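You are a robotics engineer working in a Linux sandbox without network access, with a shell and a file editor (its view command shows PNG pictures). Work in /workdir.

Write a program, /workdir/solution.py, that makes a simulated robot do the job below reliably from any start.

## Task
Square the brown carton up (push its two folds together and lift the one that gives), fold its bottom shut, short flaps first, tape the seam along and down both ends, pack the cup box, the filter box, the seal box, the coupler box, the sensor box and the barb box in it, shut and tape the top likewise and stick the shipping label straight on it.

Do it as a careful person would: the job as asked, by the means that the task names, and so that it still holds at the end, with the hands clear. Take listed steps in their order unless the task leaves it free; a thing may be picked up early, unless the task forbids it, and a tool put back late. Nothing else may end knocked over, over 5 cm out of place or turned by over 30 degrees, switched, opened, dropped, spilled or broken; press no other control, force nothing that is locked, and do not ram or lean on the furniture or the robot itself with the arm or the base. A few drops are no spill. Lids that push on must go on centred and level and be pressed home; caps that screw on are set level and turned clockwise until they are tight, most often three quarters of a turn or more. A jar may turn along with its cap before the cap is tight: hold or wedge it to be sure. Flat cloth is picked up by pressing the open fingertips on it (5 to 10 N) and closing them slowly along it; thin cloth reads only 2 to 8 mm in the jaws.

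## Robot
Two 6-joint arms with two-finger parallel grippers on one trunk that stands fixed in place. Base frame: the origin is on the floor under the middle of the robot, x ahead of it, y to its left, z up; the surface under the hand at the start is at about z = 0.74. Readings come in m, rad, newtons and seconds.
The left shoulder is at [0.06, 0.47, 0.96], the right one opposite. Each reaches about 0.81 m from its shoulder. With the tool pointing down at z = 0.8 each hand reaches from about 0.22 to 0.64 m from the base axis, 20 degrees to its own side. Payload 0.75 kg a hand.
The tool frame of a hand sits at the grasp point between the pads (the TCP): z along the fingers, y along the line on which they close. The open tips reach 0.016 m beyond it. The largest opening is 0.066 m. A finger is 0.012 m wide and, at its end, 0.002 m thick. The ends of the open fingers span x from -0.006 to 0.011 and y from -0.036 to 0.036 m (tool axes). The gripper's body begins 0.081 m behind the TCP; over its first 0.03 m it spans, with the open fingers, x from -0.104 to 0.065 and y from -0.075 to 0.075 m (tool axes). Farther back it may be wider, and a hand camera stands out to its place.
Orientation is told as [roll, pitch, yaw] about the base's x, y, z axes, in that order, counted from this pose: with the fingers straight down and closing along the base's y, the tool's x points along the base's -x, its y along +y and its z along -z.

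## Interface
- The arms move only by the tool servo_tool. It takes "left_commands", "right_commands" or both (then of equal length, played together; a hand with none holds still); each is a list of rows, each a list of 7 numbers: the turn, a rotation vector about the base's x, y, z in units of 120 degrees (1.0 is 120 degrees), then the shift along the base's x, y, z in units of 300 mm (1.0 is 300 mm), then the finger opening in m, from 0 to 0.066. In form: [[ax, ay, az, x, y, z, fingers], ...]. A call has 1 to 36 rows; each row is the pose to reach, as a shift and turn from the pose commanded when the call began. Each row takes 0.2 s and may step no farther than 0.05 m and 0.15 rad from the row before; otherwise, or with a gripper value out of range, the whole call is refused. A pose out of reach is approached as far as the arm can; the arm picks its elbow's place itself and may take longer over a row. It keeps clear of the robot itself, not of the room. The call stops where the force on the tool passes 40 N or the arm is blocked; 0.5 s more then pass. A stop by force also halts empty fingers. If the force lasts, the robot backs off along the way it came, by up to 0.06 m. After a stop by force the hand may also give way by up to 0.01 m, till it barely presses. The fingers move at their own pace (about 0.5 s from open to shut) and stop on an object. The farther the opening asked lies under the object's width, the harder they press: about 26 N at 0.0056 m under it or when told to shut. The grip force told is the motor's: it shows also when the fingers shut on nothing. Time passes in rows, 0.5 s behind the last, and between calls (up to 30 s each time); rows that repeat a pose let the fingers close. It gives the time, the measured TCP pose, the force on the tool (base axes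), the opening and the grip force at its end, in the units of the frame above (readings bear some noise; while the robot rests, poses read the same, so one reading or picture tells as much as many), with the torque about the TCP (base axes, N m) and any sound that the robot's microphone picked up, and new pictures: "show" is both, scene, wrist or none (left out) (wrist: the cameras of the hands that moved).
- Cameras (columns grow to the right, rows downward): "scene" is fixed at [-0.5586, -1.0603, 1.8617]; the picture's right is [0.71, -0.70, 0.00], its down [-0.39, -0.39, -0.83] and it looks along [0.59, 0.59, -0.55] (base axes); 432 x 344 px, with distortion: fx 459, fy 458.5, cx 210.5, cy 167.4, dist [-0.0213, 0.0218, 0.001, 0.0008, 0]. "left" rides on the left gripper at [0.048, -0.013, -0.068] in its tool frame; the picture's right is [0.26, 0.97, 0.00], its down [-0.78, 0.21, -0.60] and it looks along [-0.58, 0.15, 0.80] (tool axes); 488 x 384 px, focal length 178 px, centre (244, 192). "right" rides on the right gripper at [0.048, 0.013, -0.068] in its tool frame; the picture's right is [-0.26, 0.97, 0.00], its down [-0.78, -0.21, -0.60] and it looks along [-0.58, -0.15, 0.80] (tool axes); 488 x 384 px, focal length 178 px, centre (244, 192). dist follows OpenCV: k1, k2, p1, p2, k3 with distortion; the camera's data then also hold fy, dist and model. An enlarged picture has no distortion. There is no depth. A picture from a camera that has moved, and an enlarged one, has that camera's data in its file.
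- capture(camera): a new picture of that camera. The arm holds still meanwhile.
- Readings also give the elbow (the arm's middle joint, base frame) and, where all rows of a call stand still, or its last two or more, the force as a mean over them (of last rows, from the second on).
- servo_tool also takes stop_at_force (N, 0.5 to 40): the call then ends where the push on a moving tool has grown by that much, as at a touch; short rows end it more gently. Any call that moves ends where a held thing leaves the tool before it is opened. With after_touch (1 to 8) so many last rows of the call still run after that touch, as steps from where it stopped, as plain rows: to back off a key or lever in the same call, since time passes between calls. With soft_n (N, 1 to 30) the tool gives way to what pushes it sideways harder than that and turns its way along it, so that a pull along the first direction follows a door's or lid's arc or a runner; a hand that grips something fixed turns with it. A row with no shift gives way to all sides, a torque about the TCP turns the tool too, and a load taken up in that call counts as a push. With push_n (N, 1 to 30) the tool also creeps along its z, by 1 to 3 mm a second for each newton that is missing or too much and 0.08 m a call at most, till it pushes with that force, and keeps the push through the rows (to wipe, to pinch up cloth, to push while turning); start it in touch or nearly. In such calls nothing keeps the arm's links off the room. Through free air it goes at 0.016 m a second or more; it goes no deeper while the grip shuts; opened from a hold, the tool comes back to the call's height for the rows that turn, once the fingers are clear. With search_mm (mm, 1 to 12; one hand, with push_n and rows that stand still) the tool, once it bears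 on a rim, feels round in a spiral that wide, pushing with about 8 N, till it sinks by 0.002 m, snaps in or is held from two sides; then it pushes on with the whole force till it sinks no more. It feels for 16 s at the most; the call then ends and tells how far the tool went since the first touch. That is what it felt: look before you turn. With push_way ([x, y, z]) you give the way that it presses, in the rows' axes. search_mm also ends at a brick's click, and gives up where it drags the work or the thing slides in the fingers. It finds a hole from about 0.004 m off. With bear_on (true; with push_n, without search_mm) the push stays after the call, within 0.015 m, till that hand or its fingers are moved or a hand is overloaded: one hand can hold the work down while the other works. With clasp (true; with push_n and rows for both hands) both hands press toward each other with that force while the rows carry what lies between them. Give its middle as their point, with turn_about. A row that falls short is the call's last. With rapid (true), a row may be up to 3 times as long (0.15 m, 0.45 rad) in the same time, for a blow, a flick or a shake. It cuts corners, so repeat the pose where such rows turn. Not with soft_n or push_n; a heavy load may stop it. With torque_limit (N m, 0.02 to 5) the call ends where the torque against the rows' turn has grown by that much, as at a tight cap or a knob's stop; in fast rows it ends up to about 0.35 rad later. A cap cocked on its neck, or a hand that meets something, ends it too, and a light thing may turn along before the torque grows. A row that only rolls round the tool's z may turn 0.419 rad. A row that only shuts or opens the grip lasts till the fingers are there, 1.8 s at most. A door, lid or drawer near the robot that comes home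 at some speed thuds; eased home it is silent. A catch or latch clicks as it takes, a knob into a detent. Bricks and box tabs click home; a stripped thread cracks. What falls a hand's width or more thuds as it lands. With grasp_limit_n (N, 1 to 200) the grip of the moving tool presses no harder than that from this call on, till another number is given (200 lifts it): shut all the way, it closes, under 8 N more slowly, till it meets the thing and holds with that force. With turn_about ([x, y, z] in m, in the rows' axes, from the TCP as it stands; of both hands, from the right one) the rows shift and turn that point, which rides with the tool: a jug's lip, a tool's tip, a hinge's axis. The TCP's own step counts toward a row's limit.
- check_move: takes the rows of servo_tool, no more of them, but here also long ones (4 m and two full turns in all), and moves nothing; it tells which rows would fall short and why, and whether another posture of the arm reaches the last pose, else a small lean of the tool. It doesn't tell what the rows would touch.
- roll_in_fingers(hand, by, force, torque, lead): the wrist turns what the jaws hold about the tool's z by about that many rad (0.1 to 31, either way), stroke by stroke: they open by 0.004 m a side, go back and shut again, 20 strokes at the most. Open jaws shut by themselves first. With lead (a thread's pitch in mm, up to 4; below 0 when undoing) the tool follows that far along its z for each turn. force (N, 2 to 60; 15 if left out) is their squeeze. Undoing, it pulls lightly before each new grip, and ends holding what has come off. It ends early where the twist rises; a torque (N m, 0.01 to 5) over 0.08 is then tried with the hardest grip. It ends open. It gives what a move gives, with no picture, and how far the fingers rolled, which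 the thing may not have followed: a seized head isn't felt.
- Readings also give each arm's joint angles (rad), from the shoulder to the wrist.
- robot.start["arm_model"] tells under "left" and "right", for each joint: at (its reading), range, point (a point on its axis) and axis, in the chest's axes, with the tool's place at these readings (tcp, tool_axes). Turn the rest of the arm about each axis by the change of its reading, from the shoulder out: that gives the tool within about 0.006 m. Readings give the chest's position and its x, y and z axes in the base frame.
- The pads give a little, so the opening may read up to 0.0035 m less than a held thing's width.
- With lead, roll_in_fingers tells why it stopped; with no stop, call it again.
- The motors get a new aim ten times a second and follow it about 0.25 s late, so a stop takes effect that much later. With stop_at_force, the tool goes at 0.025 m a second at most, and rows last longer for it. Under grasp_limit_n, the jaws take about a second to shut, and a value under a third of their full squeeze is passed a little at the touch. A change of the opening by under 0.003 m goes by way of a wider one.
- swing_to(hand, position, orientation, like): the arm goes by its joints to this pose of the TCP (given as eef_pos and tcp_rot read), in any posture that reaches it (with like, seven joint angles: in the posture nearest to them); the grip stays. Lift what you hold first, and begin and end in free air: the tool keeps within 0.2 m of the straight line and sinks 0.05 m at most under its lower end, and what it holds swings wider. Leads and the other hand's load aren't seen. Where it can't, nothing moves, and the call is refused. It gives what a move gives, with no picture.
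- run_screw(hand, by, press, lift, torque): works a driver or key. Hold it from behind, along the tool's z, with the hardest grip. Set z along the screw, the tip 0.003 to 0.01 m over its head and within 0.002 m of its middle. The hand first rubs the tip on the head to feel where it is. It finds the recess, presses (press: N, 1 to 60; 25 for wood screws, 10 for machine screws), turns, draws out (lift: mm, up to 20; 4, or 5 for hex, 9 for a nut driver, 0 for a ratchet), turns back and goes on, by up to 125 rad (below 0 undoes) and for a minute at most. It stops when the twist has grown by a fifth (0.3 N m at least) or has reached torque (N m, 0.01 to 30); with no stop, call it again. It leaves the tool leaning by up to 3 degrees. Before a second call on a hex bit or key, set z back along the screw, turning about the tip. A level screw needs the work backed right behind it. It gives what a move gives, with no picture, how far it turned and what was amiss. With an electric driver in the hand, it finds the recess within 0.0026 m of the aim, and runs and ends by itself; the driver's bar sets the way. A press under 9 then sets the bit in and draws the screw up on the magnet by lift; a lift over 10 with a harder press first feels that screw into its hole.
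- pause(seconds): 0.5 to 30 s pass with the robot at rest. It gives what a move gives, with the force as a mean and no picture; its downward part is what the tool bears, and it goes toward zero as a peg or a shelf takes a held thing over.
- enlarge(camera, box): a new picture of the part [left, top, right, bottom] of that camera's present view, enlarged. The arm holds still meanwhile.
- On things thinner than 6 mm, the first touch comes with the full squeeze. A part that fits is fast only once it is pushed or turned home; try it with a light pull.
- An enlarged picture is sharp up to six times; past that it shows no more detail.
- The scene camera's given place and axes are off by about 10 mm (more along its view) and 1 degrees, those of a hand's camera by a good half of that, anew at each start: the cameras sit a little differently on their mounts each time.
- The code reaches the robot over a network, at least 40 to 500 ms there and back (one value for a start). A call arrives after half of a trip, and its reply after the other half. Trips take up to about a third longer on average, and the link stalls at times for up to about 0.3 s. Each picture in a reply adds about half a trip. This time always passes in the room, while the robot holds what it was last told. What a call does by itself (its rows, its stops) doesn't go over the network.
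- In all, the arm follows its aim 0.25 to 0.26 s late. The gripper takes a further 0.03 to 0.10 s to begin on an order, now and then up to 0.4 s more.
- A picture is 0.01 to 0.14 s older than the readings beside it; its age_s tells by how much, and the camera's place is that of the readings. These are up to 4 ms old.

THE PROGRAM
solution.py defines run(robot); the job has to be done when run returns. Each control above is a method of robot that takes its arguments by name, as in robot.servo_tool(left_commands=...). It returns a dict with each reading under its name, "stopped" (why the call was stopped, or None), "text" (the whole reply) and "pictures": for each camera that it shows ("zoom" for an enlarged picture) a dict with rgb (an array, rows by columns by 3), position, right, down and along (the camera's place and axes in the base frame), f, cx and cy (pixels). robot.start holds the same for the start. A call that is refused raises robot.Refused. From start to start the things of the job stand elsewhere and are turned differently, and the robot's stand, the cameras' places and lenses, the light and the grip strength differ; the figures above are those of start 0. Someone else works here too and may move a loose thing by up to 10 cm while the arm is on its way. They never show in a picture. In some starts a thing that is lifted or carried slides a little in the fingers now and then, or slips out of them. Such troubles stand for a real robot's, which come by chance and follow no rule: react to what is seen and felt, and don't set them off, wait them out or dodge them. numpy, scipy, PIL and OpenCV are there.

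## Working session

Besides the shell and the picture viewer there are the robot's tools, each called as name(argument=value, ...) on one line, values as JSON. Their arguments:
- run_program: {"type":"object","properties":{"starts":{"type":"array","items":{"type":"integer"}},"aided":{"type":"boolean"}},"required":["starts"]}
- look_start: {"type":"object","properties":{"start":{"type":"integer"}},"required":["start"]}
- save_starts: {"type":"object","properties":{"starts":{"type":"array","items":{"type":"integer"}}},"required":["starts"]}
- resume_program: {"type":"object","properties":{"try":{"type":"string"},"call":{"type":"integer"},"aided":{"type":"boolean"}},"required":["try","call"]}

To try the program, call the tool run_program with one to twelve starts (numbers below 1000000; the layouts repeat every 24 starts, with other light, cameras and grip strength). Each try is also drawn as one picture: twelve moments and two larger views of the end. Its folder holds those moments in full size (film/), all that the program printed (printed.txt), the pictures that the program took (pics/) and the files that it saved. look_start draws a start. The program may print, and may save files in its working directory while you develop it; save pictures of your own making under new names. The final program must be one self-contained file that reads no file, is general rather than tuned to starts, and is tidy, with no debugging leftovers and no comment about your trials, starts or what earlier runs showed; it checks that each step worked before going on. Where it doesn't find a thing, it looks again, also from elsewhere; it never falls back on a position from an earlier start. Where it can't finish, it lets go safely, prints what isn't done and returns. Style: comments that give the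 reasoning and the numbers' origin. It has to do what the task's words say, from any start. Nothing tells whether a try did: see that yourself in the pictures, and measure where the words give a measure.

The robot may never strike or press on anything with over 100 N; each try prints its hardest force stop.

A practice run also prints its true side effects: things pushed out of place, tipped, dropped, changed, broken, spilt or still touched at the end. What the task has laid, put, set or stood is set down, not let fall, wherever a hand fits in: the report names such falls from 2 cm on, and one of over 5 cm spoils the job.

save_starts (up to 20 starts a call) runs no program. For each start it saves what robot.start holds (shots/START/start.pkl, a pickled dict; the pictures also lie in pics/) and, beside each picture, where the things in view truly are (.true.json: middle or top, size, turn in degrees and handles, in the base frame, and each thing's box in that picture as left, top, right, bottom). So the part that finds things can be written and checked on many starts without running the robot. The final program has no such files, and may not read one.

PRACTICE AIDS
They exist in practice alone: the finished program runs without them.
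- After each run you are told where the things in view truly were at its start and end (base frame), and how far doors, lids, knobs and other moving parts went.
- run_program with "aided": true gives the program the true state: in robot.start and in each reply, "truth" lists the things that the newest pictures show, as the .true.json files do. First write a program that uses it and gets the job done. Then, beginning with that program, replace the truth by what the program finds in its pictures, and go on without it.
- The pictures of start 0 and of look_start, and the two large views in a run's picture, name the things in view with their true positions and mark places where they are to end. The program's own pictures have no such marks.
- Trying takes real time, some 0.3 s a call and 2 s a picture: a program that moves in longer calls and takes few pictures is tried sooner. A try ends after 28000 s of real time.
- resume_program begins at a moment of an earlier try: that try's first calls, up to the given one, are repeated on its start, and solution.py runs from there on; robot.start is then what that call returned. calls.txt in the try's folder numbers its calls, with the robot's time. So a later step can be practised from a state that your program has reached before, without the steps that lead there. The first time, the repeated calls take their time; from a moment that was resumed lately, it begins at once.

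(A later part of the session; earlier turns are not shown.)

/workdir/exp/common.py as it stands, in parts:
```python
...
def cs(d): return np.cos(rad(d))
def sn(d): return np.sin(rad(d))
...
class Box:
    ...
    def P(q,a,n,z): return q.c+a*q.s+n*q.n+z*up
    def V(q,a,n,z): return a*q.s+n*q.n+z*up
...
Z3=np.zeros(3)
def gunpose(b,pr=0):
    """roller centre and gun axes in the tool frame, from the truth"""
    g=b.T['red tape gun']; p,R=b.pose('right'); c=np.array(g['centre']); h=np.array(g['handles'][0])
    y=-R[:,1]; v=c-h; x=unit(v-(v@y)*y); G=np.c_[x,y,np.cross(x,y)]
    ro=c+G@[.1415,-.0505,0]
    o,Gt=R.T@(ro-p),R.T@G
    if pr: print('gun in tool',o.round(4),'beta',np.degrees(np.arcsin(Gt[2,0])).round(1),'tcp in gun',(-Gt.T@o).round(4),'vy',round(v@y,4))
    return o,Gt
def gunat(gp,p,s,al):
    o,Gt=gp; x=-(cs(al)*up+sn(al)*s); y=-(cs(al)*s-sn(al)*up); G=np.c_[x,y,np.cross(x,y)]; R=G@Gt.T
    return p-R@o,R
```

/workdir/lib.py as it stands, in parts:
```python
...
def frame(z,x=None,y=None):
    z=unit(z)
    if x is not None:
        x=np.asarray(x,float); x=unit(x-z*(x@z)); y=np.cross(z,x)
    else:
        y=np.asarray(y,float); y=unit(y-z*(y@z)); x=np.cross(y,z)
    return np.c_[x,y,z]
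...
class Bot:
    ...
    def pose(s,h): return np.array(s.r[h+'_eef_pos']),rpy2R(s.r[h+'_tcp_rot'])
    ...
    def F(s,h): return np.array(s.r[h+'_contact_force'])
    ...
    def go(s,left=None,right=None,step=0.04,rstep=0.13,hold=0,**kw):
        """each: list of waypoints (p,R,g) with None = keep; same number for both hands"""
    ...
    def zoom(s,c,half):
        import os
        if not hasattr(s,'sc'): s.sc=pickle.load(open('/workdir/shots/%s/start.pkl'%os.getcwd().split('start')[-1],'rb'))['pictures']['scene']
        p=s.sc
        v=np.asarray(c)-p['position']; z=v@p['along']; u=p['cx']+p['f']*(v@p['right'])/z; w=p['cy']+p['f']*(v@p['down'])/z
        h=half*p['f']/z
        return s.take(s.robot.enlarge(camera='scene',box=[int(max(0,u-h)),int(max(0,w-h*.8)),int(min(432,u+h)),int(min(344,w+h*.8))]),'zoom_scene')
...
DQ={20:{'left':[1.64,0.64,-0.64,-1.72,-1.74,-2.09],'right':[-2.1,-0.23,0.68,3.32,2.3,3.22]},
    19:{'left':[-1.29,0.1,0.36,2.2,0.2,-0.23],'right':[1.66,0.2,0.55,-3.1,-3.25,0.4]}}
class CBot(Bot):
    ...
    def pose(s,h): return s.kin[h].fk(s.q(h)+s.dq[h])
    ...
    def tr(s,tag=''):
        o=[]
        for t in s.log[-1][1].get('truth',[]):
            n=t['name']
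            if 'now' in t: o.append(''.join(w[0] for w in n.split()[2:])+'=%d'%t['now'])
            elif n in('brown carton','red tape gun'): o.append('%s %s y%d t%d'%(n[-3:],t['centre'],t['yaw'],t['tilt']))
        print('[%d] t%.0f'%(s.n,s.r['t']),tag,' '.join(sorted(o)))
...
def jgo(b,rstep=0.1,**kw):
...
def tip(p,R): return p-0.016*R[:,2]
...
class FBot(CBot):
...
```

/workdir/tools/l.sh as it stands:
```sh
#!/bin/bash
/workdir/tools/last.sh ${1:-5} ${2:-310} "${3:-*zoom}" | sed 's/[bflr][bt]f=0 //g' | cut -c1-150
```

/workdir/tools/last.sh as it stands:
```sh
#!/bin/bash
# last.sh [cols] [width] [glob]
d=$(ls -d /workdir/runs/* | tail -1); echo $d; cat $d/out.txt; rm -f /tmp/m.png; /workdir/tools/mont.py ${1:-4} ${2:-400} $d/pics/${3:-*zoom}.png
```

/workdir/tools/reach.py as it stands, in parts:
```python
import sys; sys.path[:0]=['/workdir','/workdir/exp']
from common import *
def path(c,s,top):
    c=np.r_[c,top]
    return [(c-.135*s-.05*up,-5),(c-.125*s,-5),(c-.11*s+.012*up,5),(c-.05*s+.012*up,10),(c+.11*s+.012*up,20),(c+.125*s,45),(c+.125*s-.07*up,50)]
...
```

resume_program(try="030_start20", call=110, aided=true)

```text
start 20: the program ran to its end; ended at 239 s after 17 calls; force stops 0; side effects: tape gun is still touched; picture: runs/031_start20/film.png
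truly, at the start (base frame, m): brown carton middle [0.409, 0.059, 0.742], turned -74.0 degrees; cup box middle [0.599, 0.407, 0.765], turned 135.0 degrees; brown carton inside top [0.369, 0.047, 0.823], turned -74.0 degrees; filter box middle [0.535, 0.478, 0.765], turned 128.0 degrees; seal box middle [0.539, 0.354, 0.765], turned 130.0 degrees; coupler box middle [0.475, 0.425, 0.765], turned 137.0 degrees; sensor box middle [0.479, 0.3, 0.765], turned 136.0 degrees; barb box middle [0.416, 0.372, 0.765], turned 129.0 degrees; shipping label middle [0.409, -0.455, 0.815], turned -89.0 degrees; brown carton front bottom flap middle [0.324, 0.034, 0.742], turned to 0.0 degrees (shut 90.0, open 0.0); brown carton left bottom flap middle [0.319, 0.064, 0.748], turned to 0.0 degrees (shut 90.0, open 0.0); brown carton back bottom flap middle [0.369, -0.119, 0.751], turned to 0.0 degrees (shut 90.0, open 0.0); brown carton left wall middle [0.401, 0.088, 0.748], turned to 2.0 degrees (shut 90.0, open 0.0); brown carton back wall middle [0.454, -0.094, 0.751], turned to 178.0 degrees (shut 90.0, open 0.0); parts board middle [0.513, 0.395, 0.744], turned 132.0 degrees; brown carton left top flap middle [0.482, 0.112, 0.748], turned to 0.0 degrees (shut 90.0, open 0.0)
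truly, at the end (base frame, m): brown carton middle [0.342, -0.097, 0.869], turned -33.0 degrees; cup box middle [0.599, 0.407, 0.765], turned 135.0 degrees; brown carton inside top [0.386, -0.029, 0.911], turned -33.0 degrees; filter box middle [0.535, 0.478, 0.765], turned 128.0 degrees; seal box middle [0.539, 0.354, 0.765], turned 130.0 degrees; coupler box middle [0.475, 0.425, 0.765], turned 137.0 degrees; sensor box middle [0.479, 0.3, 0.765], turned 136.0 degrees; barb box middle [0.416, 0.372, 0.765], turned 129.0 degrees; shipping label middle [0.409, -0.455, 0.815], turned -89.0 degrees; brown carton left bottom flap middle [0.327, 0.01, 0.913], turned to 90.0 degrees (shut 90.0, open 0.0); red tape gun middle [0.453, -0.072, 1.042], turned 149.0 degrees; brown carton left wall middle [0.292, 0.032, 0.869], turned to 90.1 degrees (shut 90.0, open 0.0); brown carton back bottom flap middle [0.408, 0.006, 0.917], turned to 90.3 degrees (shut 90.0, open 0.0); brown carton front bottom flap middle [0.364, -0.063, 0.917], turned to 90.3 degrees (shut 90.0, open 0.0); brown carton back wall middle [0.431, 0.04, 0.869], turned to 89.9 degrees (shut 90.0, open 0.0); brown carton right bottom flap middle [0.446, -0.067, 0.913], turned to 90.0 degrees (shut 90.0, open 0.0)
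truly, parts that move: brown carton front bottom flap turns from 90 (shut) to 0 (open) degrees: 0 at the start, 0 to 90.3 on the way, 90.3 at the end; brown carton left bottom flap turns from 90 (shut) to 0 (open) degrees: 0 at the start, 0 to 90 on the way, 90 at the end; brown carton back bottom flap turns from 90 (shut) to 0 (open) degrees: 0 at the start, 0 to 90.3 on the way, 90.3 at the end; brown carton left wall turns from 90 (shut) to 0 (open) degrees: 2 at the start, 2 to 90.1 on the way, 90.1 at the end; brown carton back wall turns from 90 (shut) to 0 (open) degrees: 178 at the start, 89.9 to 178 on the way, 89.9 at the end; brown carton left top flap turns from 90 (shut) to 0 (open) degrees: 0 at the start, 0 to 0 on the way, -0 at the end; brown carton right bottom flap turns from 90 (shut) to 0 (open) degrees: 90 at the start, 90 to 90 on the way, 90 at the end
```

```bash
cd /workdir; tools/l.sh 4 390 '*'
```

```text
/workdir/runs/031_start20
   roller [-118.    4.   33.] F [ 2.3 -5.5 -8.8]
[111] t217  bbf=90 bw=89 fbf=90 gun [0.529, -0.119, 1.091] y32 t91 lbf=90 lw=90 ton [0.341, -0.099, 0.869] y-33 t90
   roller [-80.   4.  19.] F [-3.4  7.1 -0.4]
[112] t219  bbf=90 bw=89 fbf=90 gun [0.501, -0.099, 1.076] y152 t90 lbf=90 lw=90 ton [0.341, -0.099, 0.869] y-33 t90
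  [114] ['heard: rip']
   roller [-74.   2.  14.] F [-1.4  3.   2.5]
[116] t221  bbf=90 bw=89 fbf=90 gun [0.494, -0.098, 1.071] y135 t90 lbf=90 lw=90 ton [0.341, -0.099, 0.869] y-33 t90
  [117] ['heard: rip']
   roller [-30.  -1.  14.] F [-1.   1.5  3.7]
[119] t223  bbf=90 bw=89 fbf=90 gun [0.477, -0.087, 1.059] y150 t90 lbf=90 lw=90 ton [0.341, -0.099, 0.869] y-33 t90
  [120] ['heard: rip']
   roller [19. -1. 13.] F [-0.1  2.   2.3]
[122] t225  bbf=90 bw=89 fbf=90 gun [0.453, -0.072, 1.044] y150 t90 lbf=90 lw=90 ton [0.341, -0.099, 0.869] y-33 t90
   roller [19. -1. 13.] F [-0.3  0.9  3.3]
[123] t227  bbf=90 bw=89 fbf=90 gun [0.453, -0.072, 1.043] y149 t90 lbf=90 lw=90 ton [0.342, -0.098, 0.869] y-33 t90
   roller [19. -1. 13.] F [-0.9  1.   2.5]
[126] t229  bbf=90 bw=89 fbf=90 gun [0.453, -0.072, 1.043] y149 t90 lbf=90 lw=90 rbf=90 ton [0.342, -0.098, 0.869] y-33 t90
   roller [20. -1. 12.] F [ 0.  -0.1  3.6]
[127] t240  bbf=90 bw=89 fbf=90 gun [0.453, -0.072, 1.042] y149 t90 lbf=90 lw=90 rbf=90 ton [0.342, -0.097, 0.869] y-33 t90
```

View /tmp/m.png

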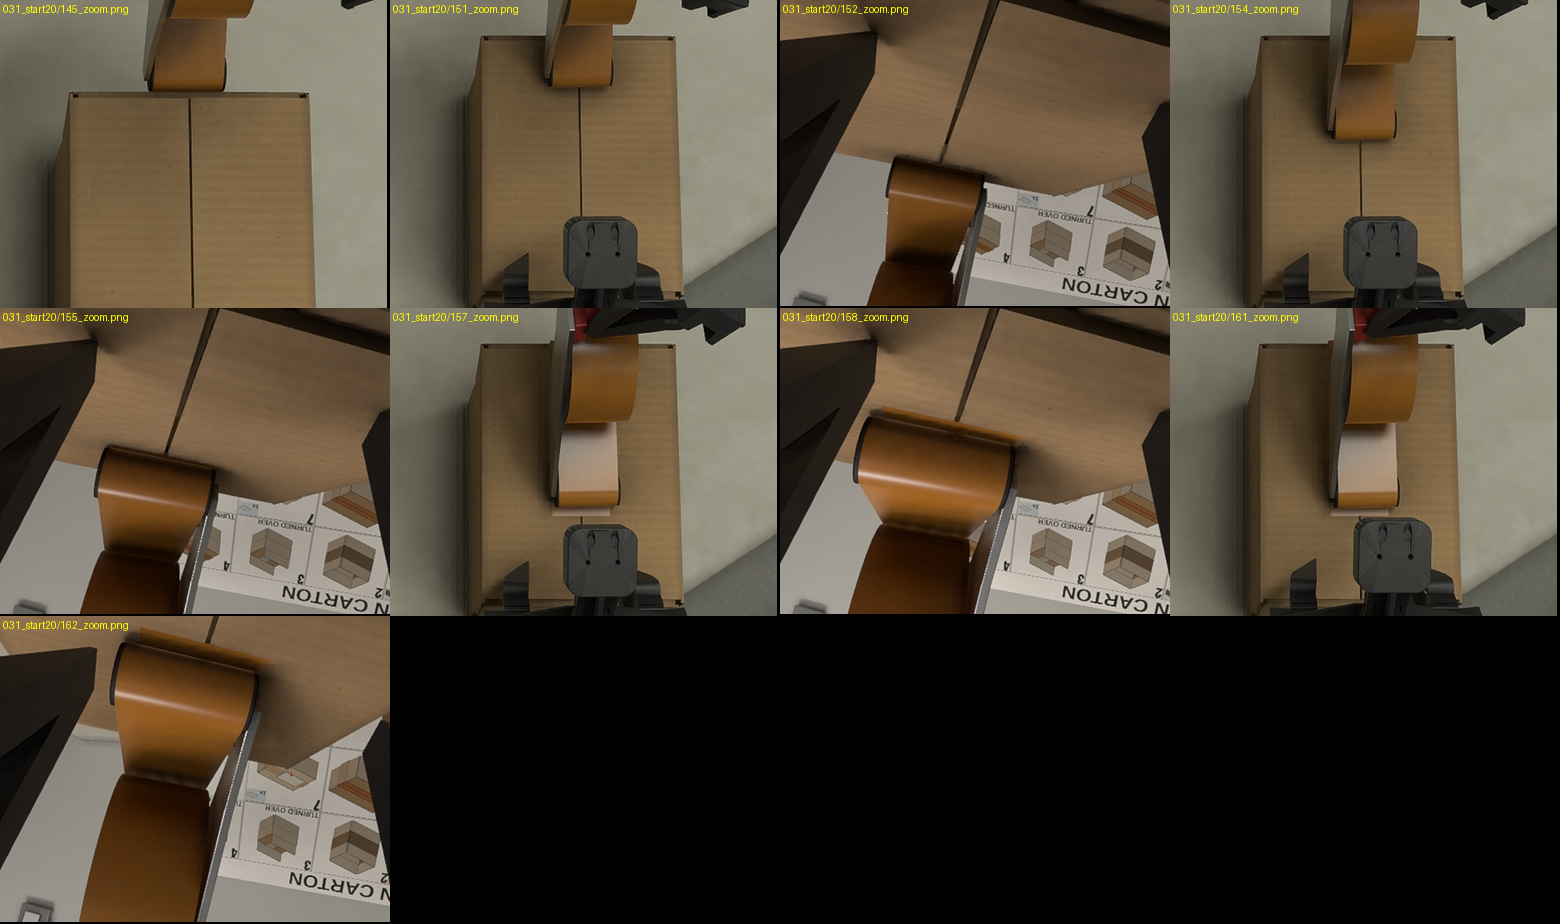

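```bash
cd /workdir; cat > solution.py <<'EOF'
import sys
sys.path[:0]=["/workdir","/workdir/exp"]
from common import *
def run(robot):
    b=FBot(robot,DQ[20],('031_start20',127))
    B=Box([.386,-.029],147,.9165); M=np.c_[B.s,B.n,up]
    def rep(z=1):
        if z: b.zoom([.32,.01,.92],.16)
        o,_=gunpose(b); p,R=b.pose('right'); print('   roller',((p+R@o-B.c)@M*1e3).round(),'F',(b.F('right')@M).round(1))
        b.tr()
    gp=gunpose(b); b.fo['right']=gp[0]
    at=lambda a,z,al=0:gunat(gp,B.P(a,0,z),B.s,al)
    R=B.R(25,25,B.s); R=frame(R[:,2],x=B.s)
    p=tip(B.P(.02,.065,.002),R)
    b.go(left=[(p+B.V(.06,.02,.04),R,0.0),(p+.02*up,)],right=at(.02,.014,-20),step=.015,F={'right':-5*up}); b.go(left=(p,),step=.005); b.go(left=(None,),hold=4,F={'left':-10*up}); rep()
    b.go(right=at(.06,.014,15),step=.005,rstep=.05); rep(0)
    b.go(right=at(.105,.014,45),step=.005,rstep=.05); rep()
    b.go(right=(None,),hold=2,F={'right':Z3})
    b.go(right=[at(.113+.014*sn(t),.014*cs(t),48) for t in range(0,91,15)],rstep=.05); rep(0)
    b.go(right=at(.126,-.008,48),hold=2,F={'right':-2*B.s}); rep()
    b.go(right=at(.126,-.05,48),step=.004); rep()
    for al in (42,36,30,24):
        b.go(right=at(.126+max(0,.0266*cs(al+23)-.012),-.05,al),rstep=.03); rep(0)
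    b.go(right=at(.15,-.05,24),step=.004,F={'right':Z3}); rep()
    b.go(right=[at(.18,-.02,24),at(.18,.08,24)],step=.008); rep()
    b.go(right=at(-.1,.12,-20),step=.02); rep()
EOF
```

```text
(no output)
```

resume_program(try="031_start20", call=127, aided=true)

```text
start 20: the program ran to its end; ended at 283 s after 23 calls; force stops 0; side effects: carton back bottom is still touched; tape gun is still touched; picture: runs/032_start20/film.png
truly, at the start (base frame, m): brown carton middle [0.409, 0.059, 0.742], turned -74.0 degrees; cup box middle [0.599, 0.407, 0.765], turned 135.0 degrees; brown carton inside top [0.369, 0.047, 0.823], turned -74.0 degrees; filter box middle [0.535, 0.478, 0.765], turned 128.0 degrees; seal box middle [0.539, 0.354, 0.765], turned 130.0 degrees; coupler box middle [0.475, 0.425, 0.765], turned 137.0 degrees; sensor box middle [0.479, 0.3, 0.765], turned 136.0 degrees; barb box middle [0.416, 0.372, 0.765], turned 129.0 degrees; shipping label middle [0.409, -0.455, 0.815], turned -89.0 degrees; brown carton front bottom flap middle [0.324, 0.034, 0.742], turned to 0.0 degrees (shut 90.0, open 0.0); brown carton left bottom flap middle [0.319, 0.064, 0.748], turned to 0.0 degrees (shut 90.0, open 0.0); brown carton back bottom flap middle [0.369, -0.119, 0.751], turned to 0.0 degrees (shut 90.0, open 0.0); brown carton left wall middle [0.401, 0.088, 0.748], turned to 2.0 degrees (shut 90.0, open 0.0); brown carton back wall middle [0.454, -0.094, 0.751], turned to 178.0 degrees (shut 90.0, open 0.0); parts board middle [0.513, 0.395, 0.744], turned 132.0 degrees; brown carton left top flap middle [0.482, 0.112, 0.748], turned to 0.0 degrees (shut 90.0, open 0.0)
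truly, at the end (base frame, m): brown carton middle [0.343, -0.097, 0.869], turned -33.0 degrees; cup box middle [0.599, 0.407, 0.765], turned 135.0 degrees; brown carton inside top [0.387, -0.028, 0.911], turned -33.0 degrees; filter box middle [0.535, 0.478, 0.765], turned 128.0 degrees; seal box middle [0.539, 0.354, 0.765], turned 130.0 degrees; coupler box middle [0.475, 0.425, 0.765], turned 137.0 degrees; sensor box middle [0.479, 0.3, 0.765], turned 136.0 degrees; barb box middle [0.416, 0.372, 0.765], turned 129.0 degrees; shipping label middle [0.409, -0.455, 0.815], turned -89.0 degrees; brown carton back bottom flap middle [0.409, 0.007, 0.917], turned to 90.2 degrees (shut 90.0, open 0.0); red tape gun middle [0.529, -0.153, 1.123], turned 154.0 degrees; brown carton back wall middle [0.431, 0.041, 0.869], turned to 90.0 degrees (shut 90.0, open 0.0); brown carton left bottom flap middle [0.327, 0.011, 0.913], turned to 89.9 degrees (shut 90.0, open 0.0); brown carton front bottom flap middle [0.365, -0.063, 0.917], turned to 90.2 degrees (shut 90.0, open 0.0); brown carton left wall middle [0.293, 0.033, 0.869], turned to 90.0 degrees (shut 90.0, open 0.0); brown carton back top flap middle [0.432, 0.042, 0.78], turned to -1.2 degrees (shut 90.0, open 0.0)
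truly, parts that move: brown carton front bottom flap turns from 90 (shut) to 0 (open) degrees: 0 at the start, 0 to 90.3 on the way, 90.2 at the end; brown carton left bottom flap turns from 90 (shut) to 0 (open) degrees: 0 at the start, 0 to 90 on the way, 89.9 at the end; brown carton back bottom flap turns from 90 (shut) to 0 (open) degrees: 0 at the start, 0 to 90.3 on the way, 90.2 at the end; brown carton left wall turns from 90 (shut) to 0 (open) degrees: 2 at the start, 2 to 90.1 on the way, 90 at the end; brown carton back wall turns from 90 (shut) to 0 (open) degrees: 178 at the start, 89.9 to 178 on the way, 90 at the end; brown carton left top flap turns from 90 (shut) to 0 (open) degrees: 0 at the start, 0 to 0 on the way, -0 at the end; brown carton right bottom flap turns from 90 (shut) to 0 (open) degrees: 90 at the start, 89.9 to 90 on the way, 89.9 at the end; brown carton back top flap turns from 90 (shut) to 0 (open) degrees: -1.2 at the start, -1.2 to -1.2 on the way, -1.2 at the end
```

```bash
cd /workdir; tools/l.sh 4 390 '*'
```

```text
/workdir/runs/032_start20
   roller [25.  1. 12.] F [-1.4  3.   1.6]
[131] t245  bbf=90 bw=89 fbf=90 gun [0.446, -0.067, 1.044] y148 t90 lbf=90 lw=90 rbf=90 ton [0.343, -0.097, 0.869] y-33 t90
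  [132] ['heard: rip, rip']
   roller [57. -1. 14.] F [-2.9 -3.6 -0.6]
[132] t252  bbf=90 bw=90 fbf=90 gun [0.347, -0.006, 1.08] y-34 t90 lbf=90 lw=90 rbf=90 ton [0.343, -0.097, 0.869] y-33 t90
  [133] ['heard: rip, rip']
   roller [103.  -7.  14.] F [-4.3 -5.2 -1.8]
[134] t259  bbf=90 bw=90 fbf=90 gun [0.242, 0.057, 1.066] y-34 t89 lbf=90 lw=90 rbf=90 ton [0.343, -0.097, 0.869] y-33 t90
   roller [127.  -6.   2.] F [ 0.5 -1.3 -3.5]
[136] t262  bbf=90 bw=90 fbf=90 gun [0.217, 0.073, 1.051] y-33 t90 lbf=90 lw=90 rbf=90 ton [0.343, -0.097, 0.869] y-33 t90
   roller [126.  -7.  -7.] F [ 7.1  6.9 -3. ]
[138] t263  bbf=90 bw=90 fbf=90 gun [0.217, 0.073, 1.042] y-33 t89 lbf=90 lw=90 rbf=90 ton [0.343, -0.097, 0.869] y-33 t90
   roller [125.  -7. -49.] F [ 2.5 -0.1 -2.8]
[140] t266  bbf=90 bw=90 fbf=90 gun [0.218, 0.072, 1.0] y-33 t90 lbf=90 lw=90 rbf=90 ton [0.343, -0.097, 0.869] y-33 t90
   roller [124.  -7. -51.] F [ 7.2  6.1 -2.6]
[141] t268  bbf=90 bw=90 fbf=90 gun [0.23, 0.065, 1.004] y-33 t89 lbf=89 lw=90 rbf=89 ton [0.343, -0.097, 0.869] y-33 t90
  [142] ['heard: snap']
   roller [127.  -7. -50.] F [ 6.8  5.9 -3.3]
[142] t269  bbf=90 bw=90 fbf=90 gun [0.241, 0.058, 1.011] y-34 t89 lbf=89 lw=90 rbf=89 ton [0.343, -0.097, 0.869] y-33 t90
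   roller [130.  -5. -50.] F [ 6.1  6.5 -2.6]
[143] t270  bbf=90 bw=90 fbf=90 gun [0.251, 0.053, 1.014] y-34 t89 lbf=89 lw=90 rbf=89 ton [0.343, -0.097, 0.869] y-33 t90
   roller [133.  -3. -47.] F [ 6.   6.5 -0.7]
[144] t272  bbf=90 bw=90 fbf=90 gun [0.262, 0.046, 1.019] y-33 t90 lbf=89 lw=90 rbf=89 ton [0.343, -0.097, 0.869] y-33 t90
   roller [150.  -6. -48.] F [-4.  -5.8 -6.1]
[146] t274  bbf=90 bw=90 fbf=90 gun [0.248, 0.054, 1.018] y-34 t89 lbf=89 lw=90 rbf=89 ton [0.343, -0.097, 0.869] y-33 t90
IK short right 0.0365 [ 1.53  0.72  0.25 -0.64  1.66  0.16]
   roller [181. -10.  79.] F [-1.9 -2.4 -4.8]
[148] t278  bbf=90 bw=90 fbf=90 gun [0.22, 0.068, 1.145] y-35 t89 lbf=89 lw=90 rbf=89 ton [0.343, -0.097, 0.869] y-33 t90
IK short right 0.0332 [ 0.41  0.78  0.1   0.6   1.74 -0.19]
   roller [-93. -31.  88.] F [ 4.8 -5.8 -6.8]
[150] t283  bbf=90 bw=90 fbf=90 gun [0.529, -0.153, 1.121] y154 t87 lbf=89 lw=90 rbf=89 ton [0.343, -0.097, 0.869] y-33 t90
```

View /tmp/m.png

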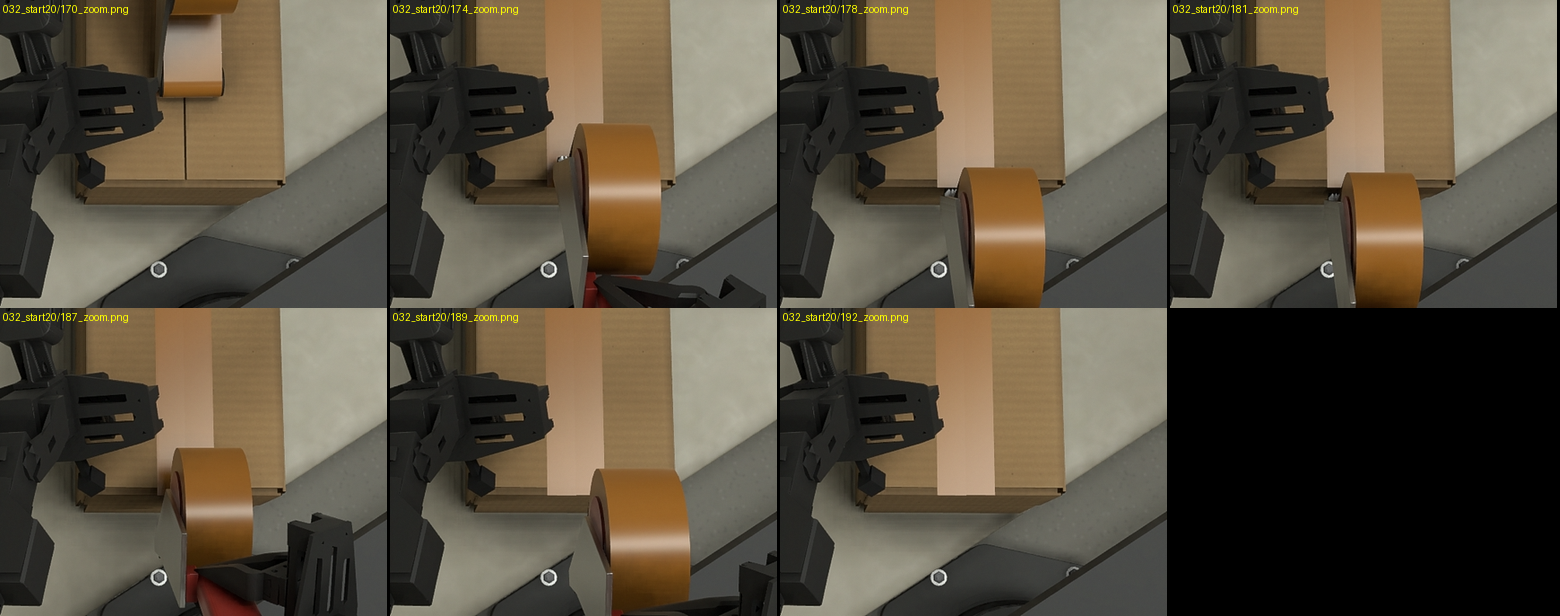

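```bash
cd /workdir
cat > solution.py <<'EOF'
import sys
sys.path[:0]=["/workdir","/workdir/exp"]
from common import *
def run(robot):
    b=FBot(robot,DQ[20],('032_start20',134))
    B=Box([.386,-.029],147,.9165); M=np.c_[B.s,B.n,up]
    def rep(z=1):
        if z: b.zoom([.30,.02,.90],.10)
        o,_=gunpose(b); p,R=b.pose('right'); print('   roller',((p+R@o-B.c)@M*1e3).round(),'F',(b.F('right')@M).round(1))
    gp=gunpose(b); b.fo['right']=gp[0]
    at=lambda a,z,al=0:gunat(gp,B.P(a,0.004,z),B.s,al)
    b.go(right=(None,),hold=2,F={'right':Z3})
    b.go(right=[at(.113+.014*sn(t),.014*cs(t),48) for t in range(0,91,15)],rstep=.05); rep(0)
    b.go(right=at(.126,-.012,48),hold=2,F={'right':-2*B.s}); rep(0)
    for f in (3,4,5,6):
        print(f); b.go(right=at(.126,-.012,48),hold=2,F={'right':-f*B.s}); rep(0)
    rep(); b.tr()
    b.go(right=at(.126,-.05,48),step=.004); rep()
    for al in (45,42,39,36,33):
        print(al); b.go(right=at(.126+max(0,.0266*cs(al+23)-.012),-.05,al),rstep=.03); rep(0)
    b.go(right=at(.15,-.05,33),step=.004,F={'right':Z3}); rep()
    b.go(right=[at(.16,-.02,24),at(.16,.05,24)],step=.008)
    b.go(right=at(-.05,.05,-20),step=.02); rep(); b.tr()
    b.go(left=(b.cmd['left'][0]+.05*up,),F={'left':Z3},step=.01)
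    R=B.R(35,35,-up)
    jgo(b,left=(B.P(.2,.08,.0),R,.066),show='wrist')
EOF
```

```text
(no output)
```

resume_program(try="032_start20", call=134, aided=true)

```text
start 20: the program ran to its end; ended at 297 s after 23 calls; force stops 0; side effects: tape gun is still touched; picture: runs/033_start20/film.png
truly, at the start (base frame, m): brown carton middle [0.409, 0.059, 0.742], turned -74.0 degrees; cup box middle [0.599, 0.407, 0.765], turned 135.0 degrees; brown carton inside top [0.369, 0.047, 0.823], turned -74.0 degrees; filter box middle [0.535, 0.478, 0.765], turned 128.0 degrees; seal box middle [0.539, 0.354, 0.765], turned 130.0 degrees; coupler box middle [0.475, 0.425, 0.765], turned 137.0 degrees; sensor box middle [0.479, 0.3, 0.765], turned 136.0 degrees; barb box middle [0.416, 0.372, 0.765], turned 129.0 degrees; shipping label middle [0.409, -0.455, 0.815], turned -89.0 degrees; brown carton front bottom flap middle [0.324, 0.034, 0.742], turned to 0.0 degrees (shut 90.0, open 0.0); brown carton left bottom flap middle [0.319, 0.064, 0.748], turned to 0.0 degrees (shut 90.0, open 0.0); brown carton back bottom flap middle [0.369, -0.119, 0.751], turned to 0.0 degrees (shut 90.0, open 0.0); brown carton left wall middle [0.401, 0.088, 0.748], turned to 2.0 degrees (shut 90.0, open 0.0); brown carton back wall middle [0.454, -0.094, 0.751], turned to 178.0 degrees (shut 90.0, open 0.0); parts board middle [0.513, 0.395, 0.744], turned 132.0 degrees; brown carton left top flap middle [0.482, 0.112, 0.748], turned to 0.0 degrees (shut 90.0, open 0.0)
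truly, at the end (base frame, m): brown carton middle [0.342, -0.093, 0.869], turned -32.0 degrees; cup box middle [0.599, 0.407, 0.765], turned 135.0 degrees; brown carton inside top [0.386, -0.024, 0.911], turned -32.0 degrees; filter box middle [0.535, 0.478, 0.765], turned 128.0 degrees; seal box middle [0.539, 0.354, 0.765], turned 130.0 degrees; coupler box middle [0.475, 0.425, 0.765], turned 137.0 degrees; sensor box middle [0.479, 0.3, 0.765], turned 136.0 degrees; barb box middle [0.416, 0.372, 0.765], turned 129.0 degrees; shipping label middle [0.409, -0.455, 0.815], turned -89.0 degrees; red tape gun middle [0.514, -0.1, 1.083], turned 150.0 degrees; brown carton left wall middle [0.291, 0.036, 0.869], turned to 90.0 degrees (shut 90.0, open 0.0); brown carton left bottom flap middle [0.326, 0.014, 0.913], turned to 89.9 degrees (shut 90.0, open 0.0); brown carton left top flap middle [0.291, 0.036, 0.784], turned to -0.0 degrees (shut 90.0, open 0.0); brown carton back bottom flap middle [0.408, 0.011, 0.917], turned to 90.2 degrees (shut 90.0, open 0.0); brown carton back wall middle [0.43, 0.045, 0.869], turned to 90.0 degrees (shut 90.0, open 0.0); brown carton right bottom flap middle [0.446, -0.062, 0.913], turned to 89.9 degrees (shut 90.0, open 0.0)
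truly, parts that move: brown carton front bottom flap turns from 90 (shut) to 0 (open) degrees: 0 at the start, 0 to 90.3 on the way, 90.2 at the end; brown carton left bottom flap turns from 90 (shut) to 0 (open) degrees: 0 at the start, 0 to 90 on the way, 89.9 at the end; brown carton back bottom flap turns from 90 (shut) to 0 (open) degrees: 0 at the start, 0 to 90.3 on the way, 90.2 at the end; brown carton left wall turns from 90 (shut) to 0 (open) degrees: 2 at the start, 2 to 90.1 on the way, 90 at the end; brown carton back wall turns from 90 (shut) to 0 (open) degrees: 178 at the start, 89.9 to 178 on the way, 90 at the end; brown carton left top flap turns from 90 (shut) to 0 (open) degrees: 0 at the start, 0 to 0 on the way, -0 at the end; brown carton right bottom flap turns from 90 (shut) to 0 (open) degrees: 90 at the start, 89.9 to 90 on the way, 89.9 at the end
```

```bash
cd /workdir; tools/l.sh 4 390 '*'
```

```text
/workdir/runs/033_start20
   roller [127.   3.   1.] F [-0.3  0.9 -2.1]
   roller [126.   3. -11.] F [ 6.6  6.5 -3.3]
3
   roller [124.   4. -12.] F [ 7.7  6.8 -3.4]
4
   roller [122.   2. -12.] F [ 1.  -1.8 -6.4]
5
   roller [121.   6. -13.] F [ 9.5  6.9 -2.5]
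6
  [141] ['heard: rip']
   roller [115.   6. -10.] F [ 1.7 -3.4 -6.8]
   roller [115.   6. -10.] F [ 1.7 -3.4 -6.8]
[142] t268  bbf=90 bw=90 fbf=90 gun [0.231, 0.078, 1.038] y-33 t90 lbf=89 lw=90 rbf=89 ton [0.343, -0.097, 0.869] y-33 t90
  [143] ['heard: rip']
   roller [114.   6. -52.] F [ 4.2 -0.1 -1.7]
45
  [145] ['heard: snap']
   roller [114.   9. -56.] F [ 8.7  6.2 -4.3]
42
   roller [114.   9. -54.] F [10.1  6.4 -4.6]
39
   roller [115.   8. -51.] F [ 8.   5.8 -3. ]
36
   roller [117.  11. -50.] F [ 7.7  4.8 -2.6]
33
   roller [118.  10. -48.] F [ 8.2  5.9 -1.4]
   roller [152.   7. -53.] F [-4.2 -6.  -4.9]
   roller [-51.   9.  50.] F [ 4.4 -6.8 -7.9]
[154] t286  bbf=90 bw=90 fbf=90 gun [0.514, -0.1, 1.083] y150 t90 lbf=89 lw=90 rbf=89 ton [0.344, -0.096, 0.869] y-33 t90
jgo left [ 0.82 -0.08  2.41  1.29  0.39 -1.67]
```

View /tmp/m.png

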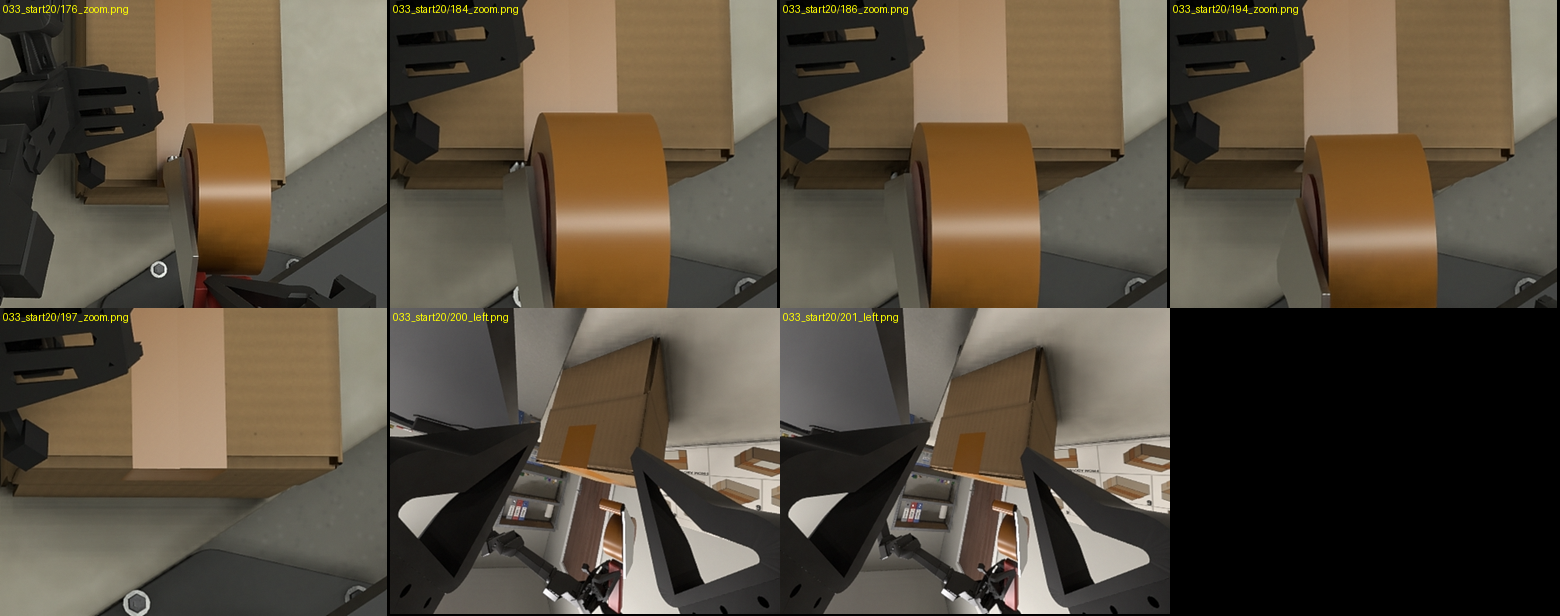

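```bash
cd /workdir; cat tools/lay.py; python3 tools/lay.py; cat tools/reach.py; cat tools/ortho_all.py
```

```text
import json,glob,numpy as np,pickle
L={}
for s in range(24):
    T={}
    for f in glob.glob('/workdir/shots/%d/pics/*.true.json'%s):
        for t in json.load(open(f))['things']: T[t['name']]=t
    L[s]=T
    def f(n,k='centre'):
        return '%.2f %5.2f %4d'%(T[n][k][0],T[n][k][1],T[n]['yaw']) if n in T else '      -        '
    bx=[T[n]['centre'] for n in T if n.endswith(' box')]
    print('%2d'%s,'in',f('brown carton inside','top'),'| gun',f('red tape gun'),'| board',f('parts board'),'| lab',f('shipping label'),'| minbox y %.2f'%min([b[1] for b in bx]+[9]),len(bx))
pickle.dump(L,open('/workdir/lay.pkl','wb'))
 0 in 0.36  0.09  -75 | gun       -         | board       -         | lab 0.47 -0.47 -106 | minbox y 0.30 6
 1 in 0.39  0.06  -76 | gun       -         | board 0.56  0.43  118 | lab 0.46 -0.45 -116 | minbox y 0.34 6
 2 in 0.44  0.14  -95 | gun       -         | board       -         | lab 0.54 -0.48  -72 | minbox y 0.39 6
 3 in 0.42  0.10  -87 | gun       -         | board       -         | lab 0.42 -0.45  -88 | minbox y 0.39 6
 4 in 0.45  0.07  -96 | gun       -         | board       -         | lab 0.54 -0.46  -81 | minbox y 0.30 6
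 5 in 0.44 -0.01  -78 | gun       -         | board 0.52  0.28 -114 | lab 0.51 -0.58  -77 | minbox y 0.20 6
 6 in 0.40  0.11  -99 | gun       -         | board 0.44  0.44 -142 | lab 0.41 -0.47  -78 | minbox y 0.34 6
 7 in 0.44  0.13  -93 | gun       -         | board 0.56  0.41  -93 | lab 0.43 -0.40  -88 | minbox y 0.36 6
 8 in 0.37  0.17  -92 | gun       -         | board 0.48  0.47 -136 | lab 0.43 -0.38  -62 | minbox y 0.38 6
 9 in 0.38  0.13  -89 | gun       -         | board 0.52  0.44  123 | lab 0.50 -0.39  -84 | minbox y 0.35 6
10 in 0.34  0.09  -90 | gun       -         | board       -         | lab 0.42 -0.43  -90 | minbox y 0.32 6
11 in 0.38  0.22 -103 | gun       -         | board 0.53  0.52  -46 | lab 0.43 -0.41 -104 | minbox y 0.43 6
12 in 0.34  0.07  -89 | gun       -         | board       -         | lab 0.41 -0.52 -106 | minbox y 0.32 6
13 in 0.37 -0.05  -65 | gun       -         | board 0.53  0.30  -25 | lab 0.45 -0.54 -105 | minbox y 0.22 6
14 in 0.41  0.16  -91 | gun       -         | board       -         | lab 0.50 -0.41 -114 | minbox y 0.37 6
15 in 0.42  0.03  -85 | gun       -         | board 0.49  0.40  153 | lab 0.57 -0.51  -84 | minbox y 0.30 6
16 in 0.38  0.12 -110 | gun       -         | board       -         | lab 0.42 -0.43  -90 | minbox y 0.39 6
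17 in 0.42  0.06  -80 | gun       -         | board 0.48  0.39  -58 | lab 0.43 -0.50  -83 | minbox y 0.31 6
18 in 0.37  0.07  -74 | gun       -         | board       -         | lab 0.40 -0.47  -94 | minbox y 0.29 6
19 in 0.47  0.18  -90 | gun       -         | board 0.63  0.46 -174 | lab 0.47 -0.46  -72 | minbox y 0.37 6
20 in 0.37  0.05  -74 | gun       -         | board 0.51  0.40  132 | lab 0.41 -0.46  -89 | minbox y 0.30 6
21 in 0.41  0.17 -116 | gun       -         | board 0.38  0.40  -93 | lab 0.48 -0.51  -78 | minbox y 0.35 6
22 in 0.42  0.12  -79 | gun       -         | board 0.52  0.48  -92 | lab 0.56 -0.50  -80 | minbox y 0.43 6
23 in 0.49 -0.01  -90 | gun       -         | board 0.54  0.28 -175 | lab 0.57 -0.53  -90 | minbox y 0.19 6
import sys; sys.path[:0]=['/workdir','/workdir/exp']
from common import *
def path(c,s,top):
    c=np.r_[c,top]
    return [(c-.135*s-.05*up,-5),(c-.125*s,-5),(c-.11*s+.012*up,5),(c-.05*s+.012*up,10),(c+.11*s+.012*up,20),(c+.125*s,45),(c+.125*s-.07*up,50)]
def marg(c,az,beta,top):
    s=np.array([cs(az),sn(az),0]); d=[];q5=[]
    for p,al in path(c,s,top):
        P,R=gun(p,s,al,beta); w=P-.2*R[:,2]-[.06,-.47,.96]; d.append(np.linalg.norm(w))
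        q=aik('right',P,R); q5.append(q[4] if q is not None else np.nan)
    return max(d),min(q5),max(q5)
if __name__=='__main__':
  for beta in (49,35,20):
    for top in (.916,.836):
        print('beta',beta,'top',top)
        for c in ((.40,.1),(.42,0),(.52,.1),(.52,-.1),(.42,-.12)):
            print('  ',c,' '.join('%d:%.2f'%(az,marg(c,az,beta,top)[0]) for az in range(120,220,10)),np.round(marg(c,170,beta,top)[1:],2))
import pickle,numpy as np,cv2
from PIL import Image
res=0.0045
xs=np.arange(1.0,0.05,-res); ys=np.arange(0.75,-0.7,-res)
X,Y=np.meshgrid(xs,ys,indexing='ij'); out=[]
for s in range(24):
    p=pickle.load(open(f'shots/{s}/start.pkl','rb'))['pictures']['scene']
    v=np.stack([X,Y,0*X+0.74],-1)-p['position']; z=v@p['along']
    im=cv2.remap(p['rgb'],(p['cx']+p['f']*(v@p['right'])/z).astype('f4'),(p['cy']+p['f']*(v@p['down'])/z).astype('f4'),cv2.INTER_LINEAR)
    for x in (0.2,0.4,0.6,0.8):
        for y in np.arange(-0.6,0.7,0.2): cv2.circle(im,(int((0.75-y)/res),int((1-x)/res)),2 if abs(y)<.01 and x==0.4 else 1,(0,255,0),-1)
    cv2.putText(im,str(s),(3,14),0,0.5,(255,255,0)); out.append(im)
Image.fromarray(np.vstack([np.hstack(out[i:i+6]) for i in range(0,24,6)])).save('/tmp/m.png')
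```

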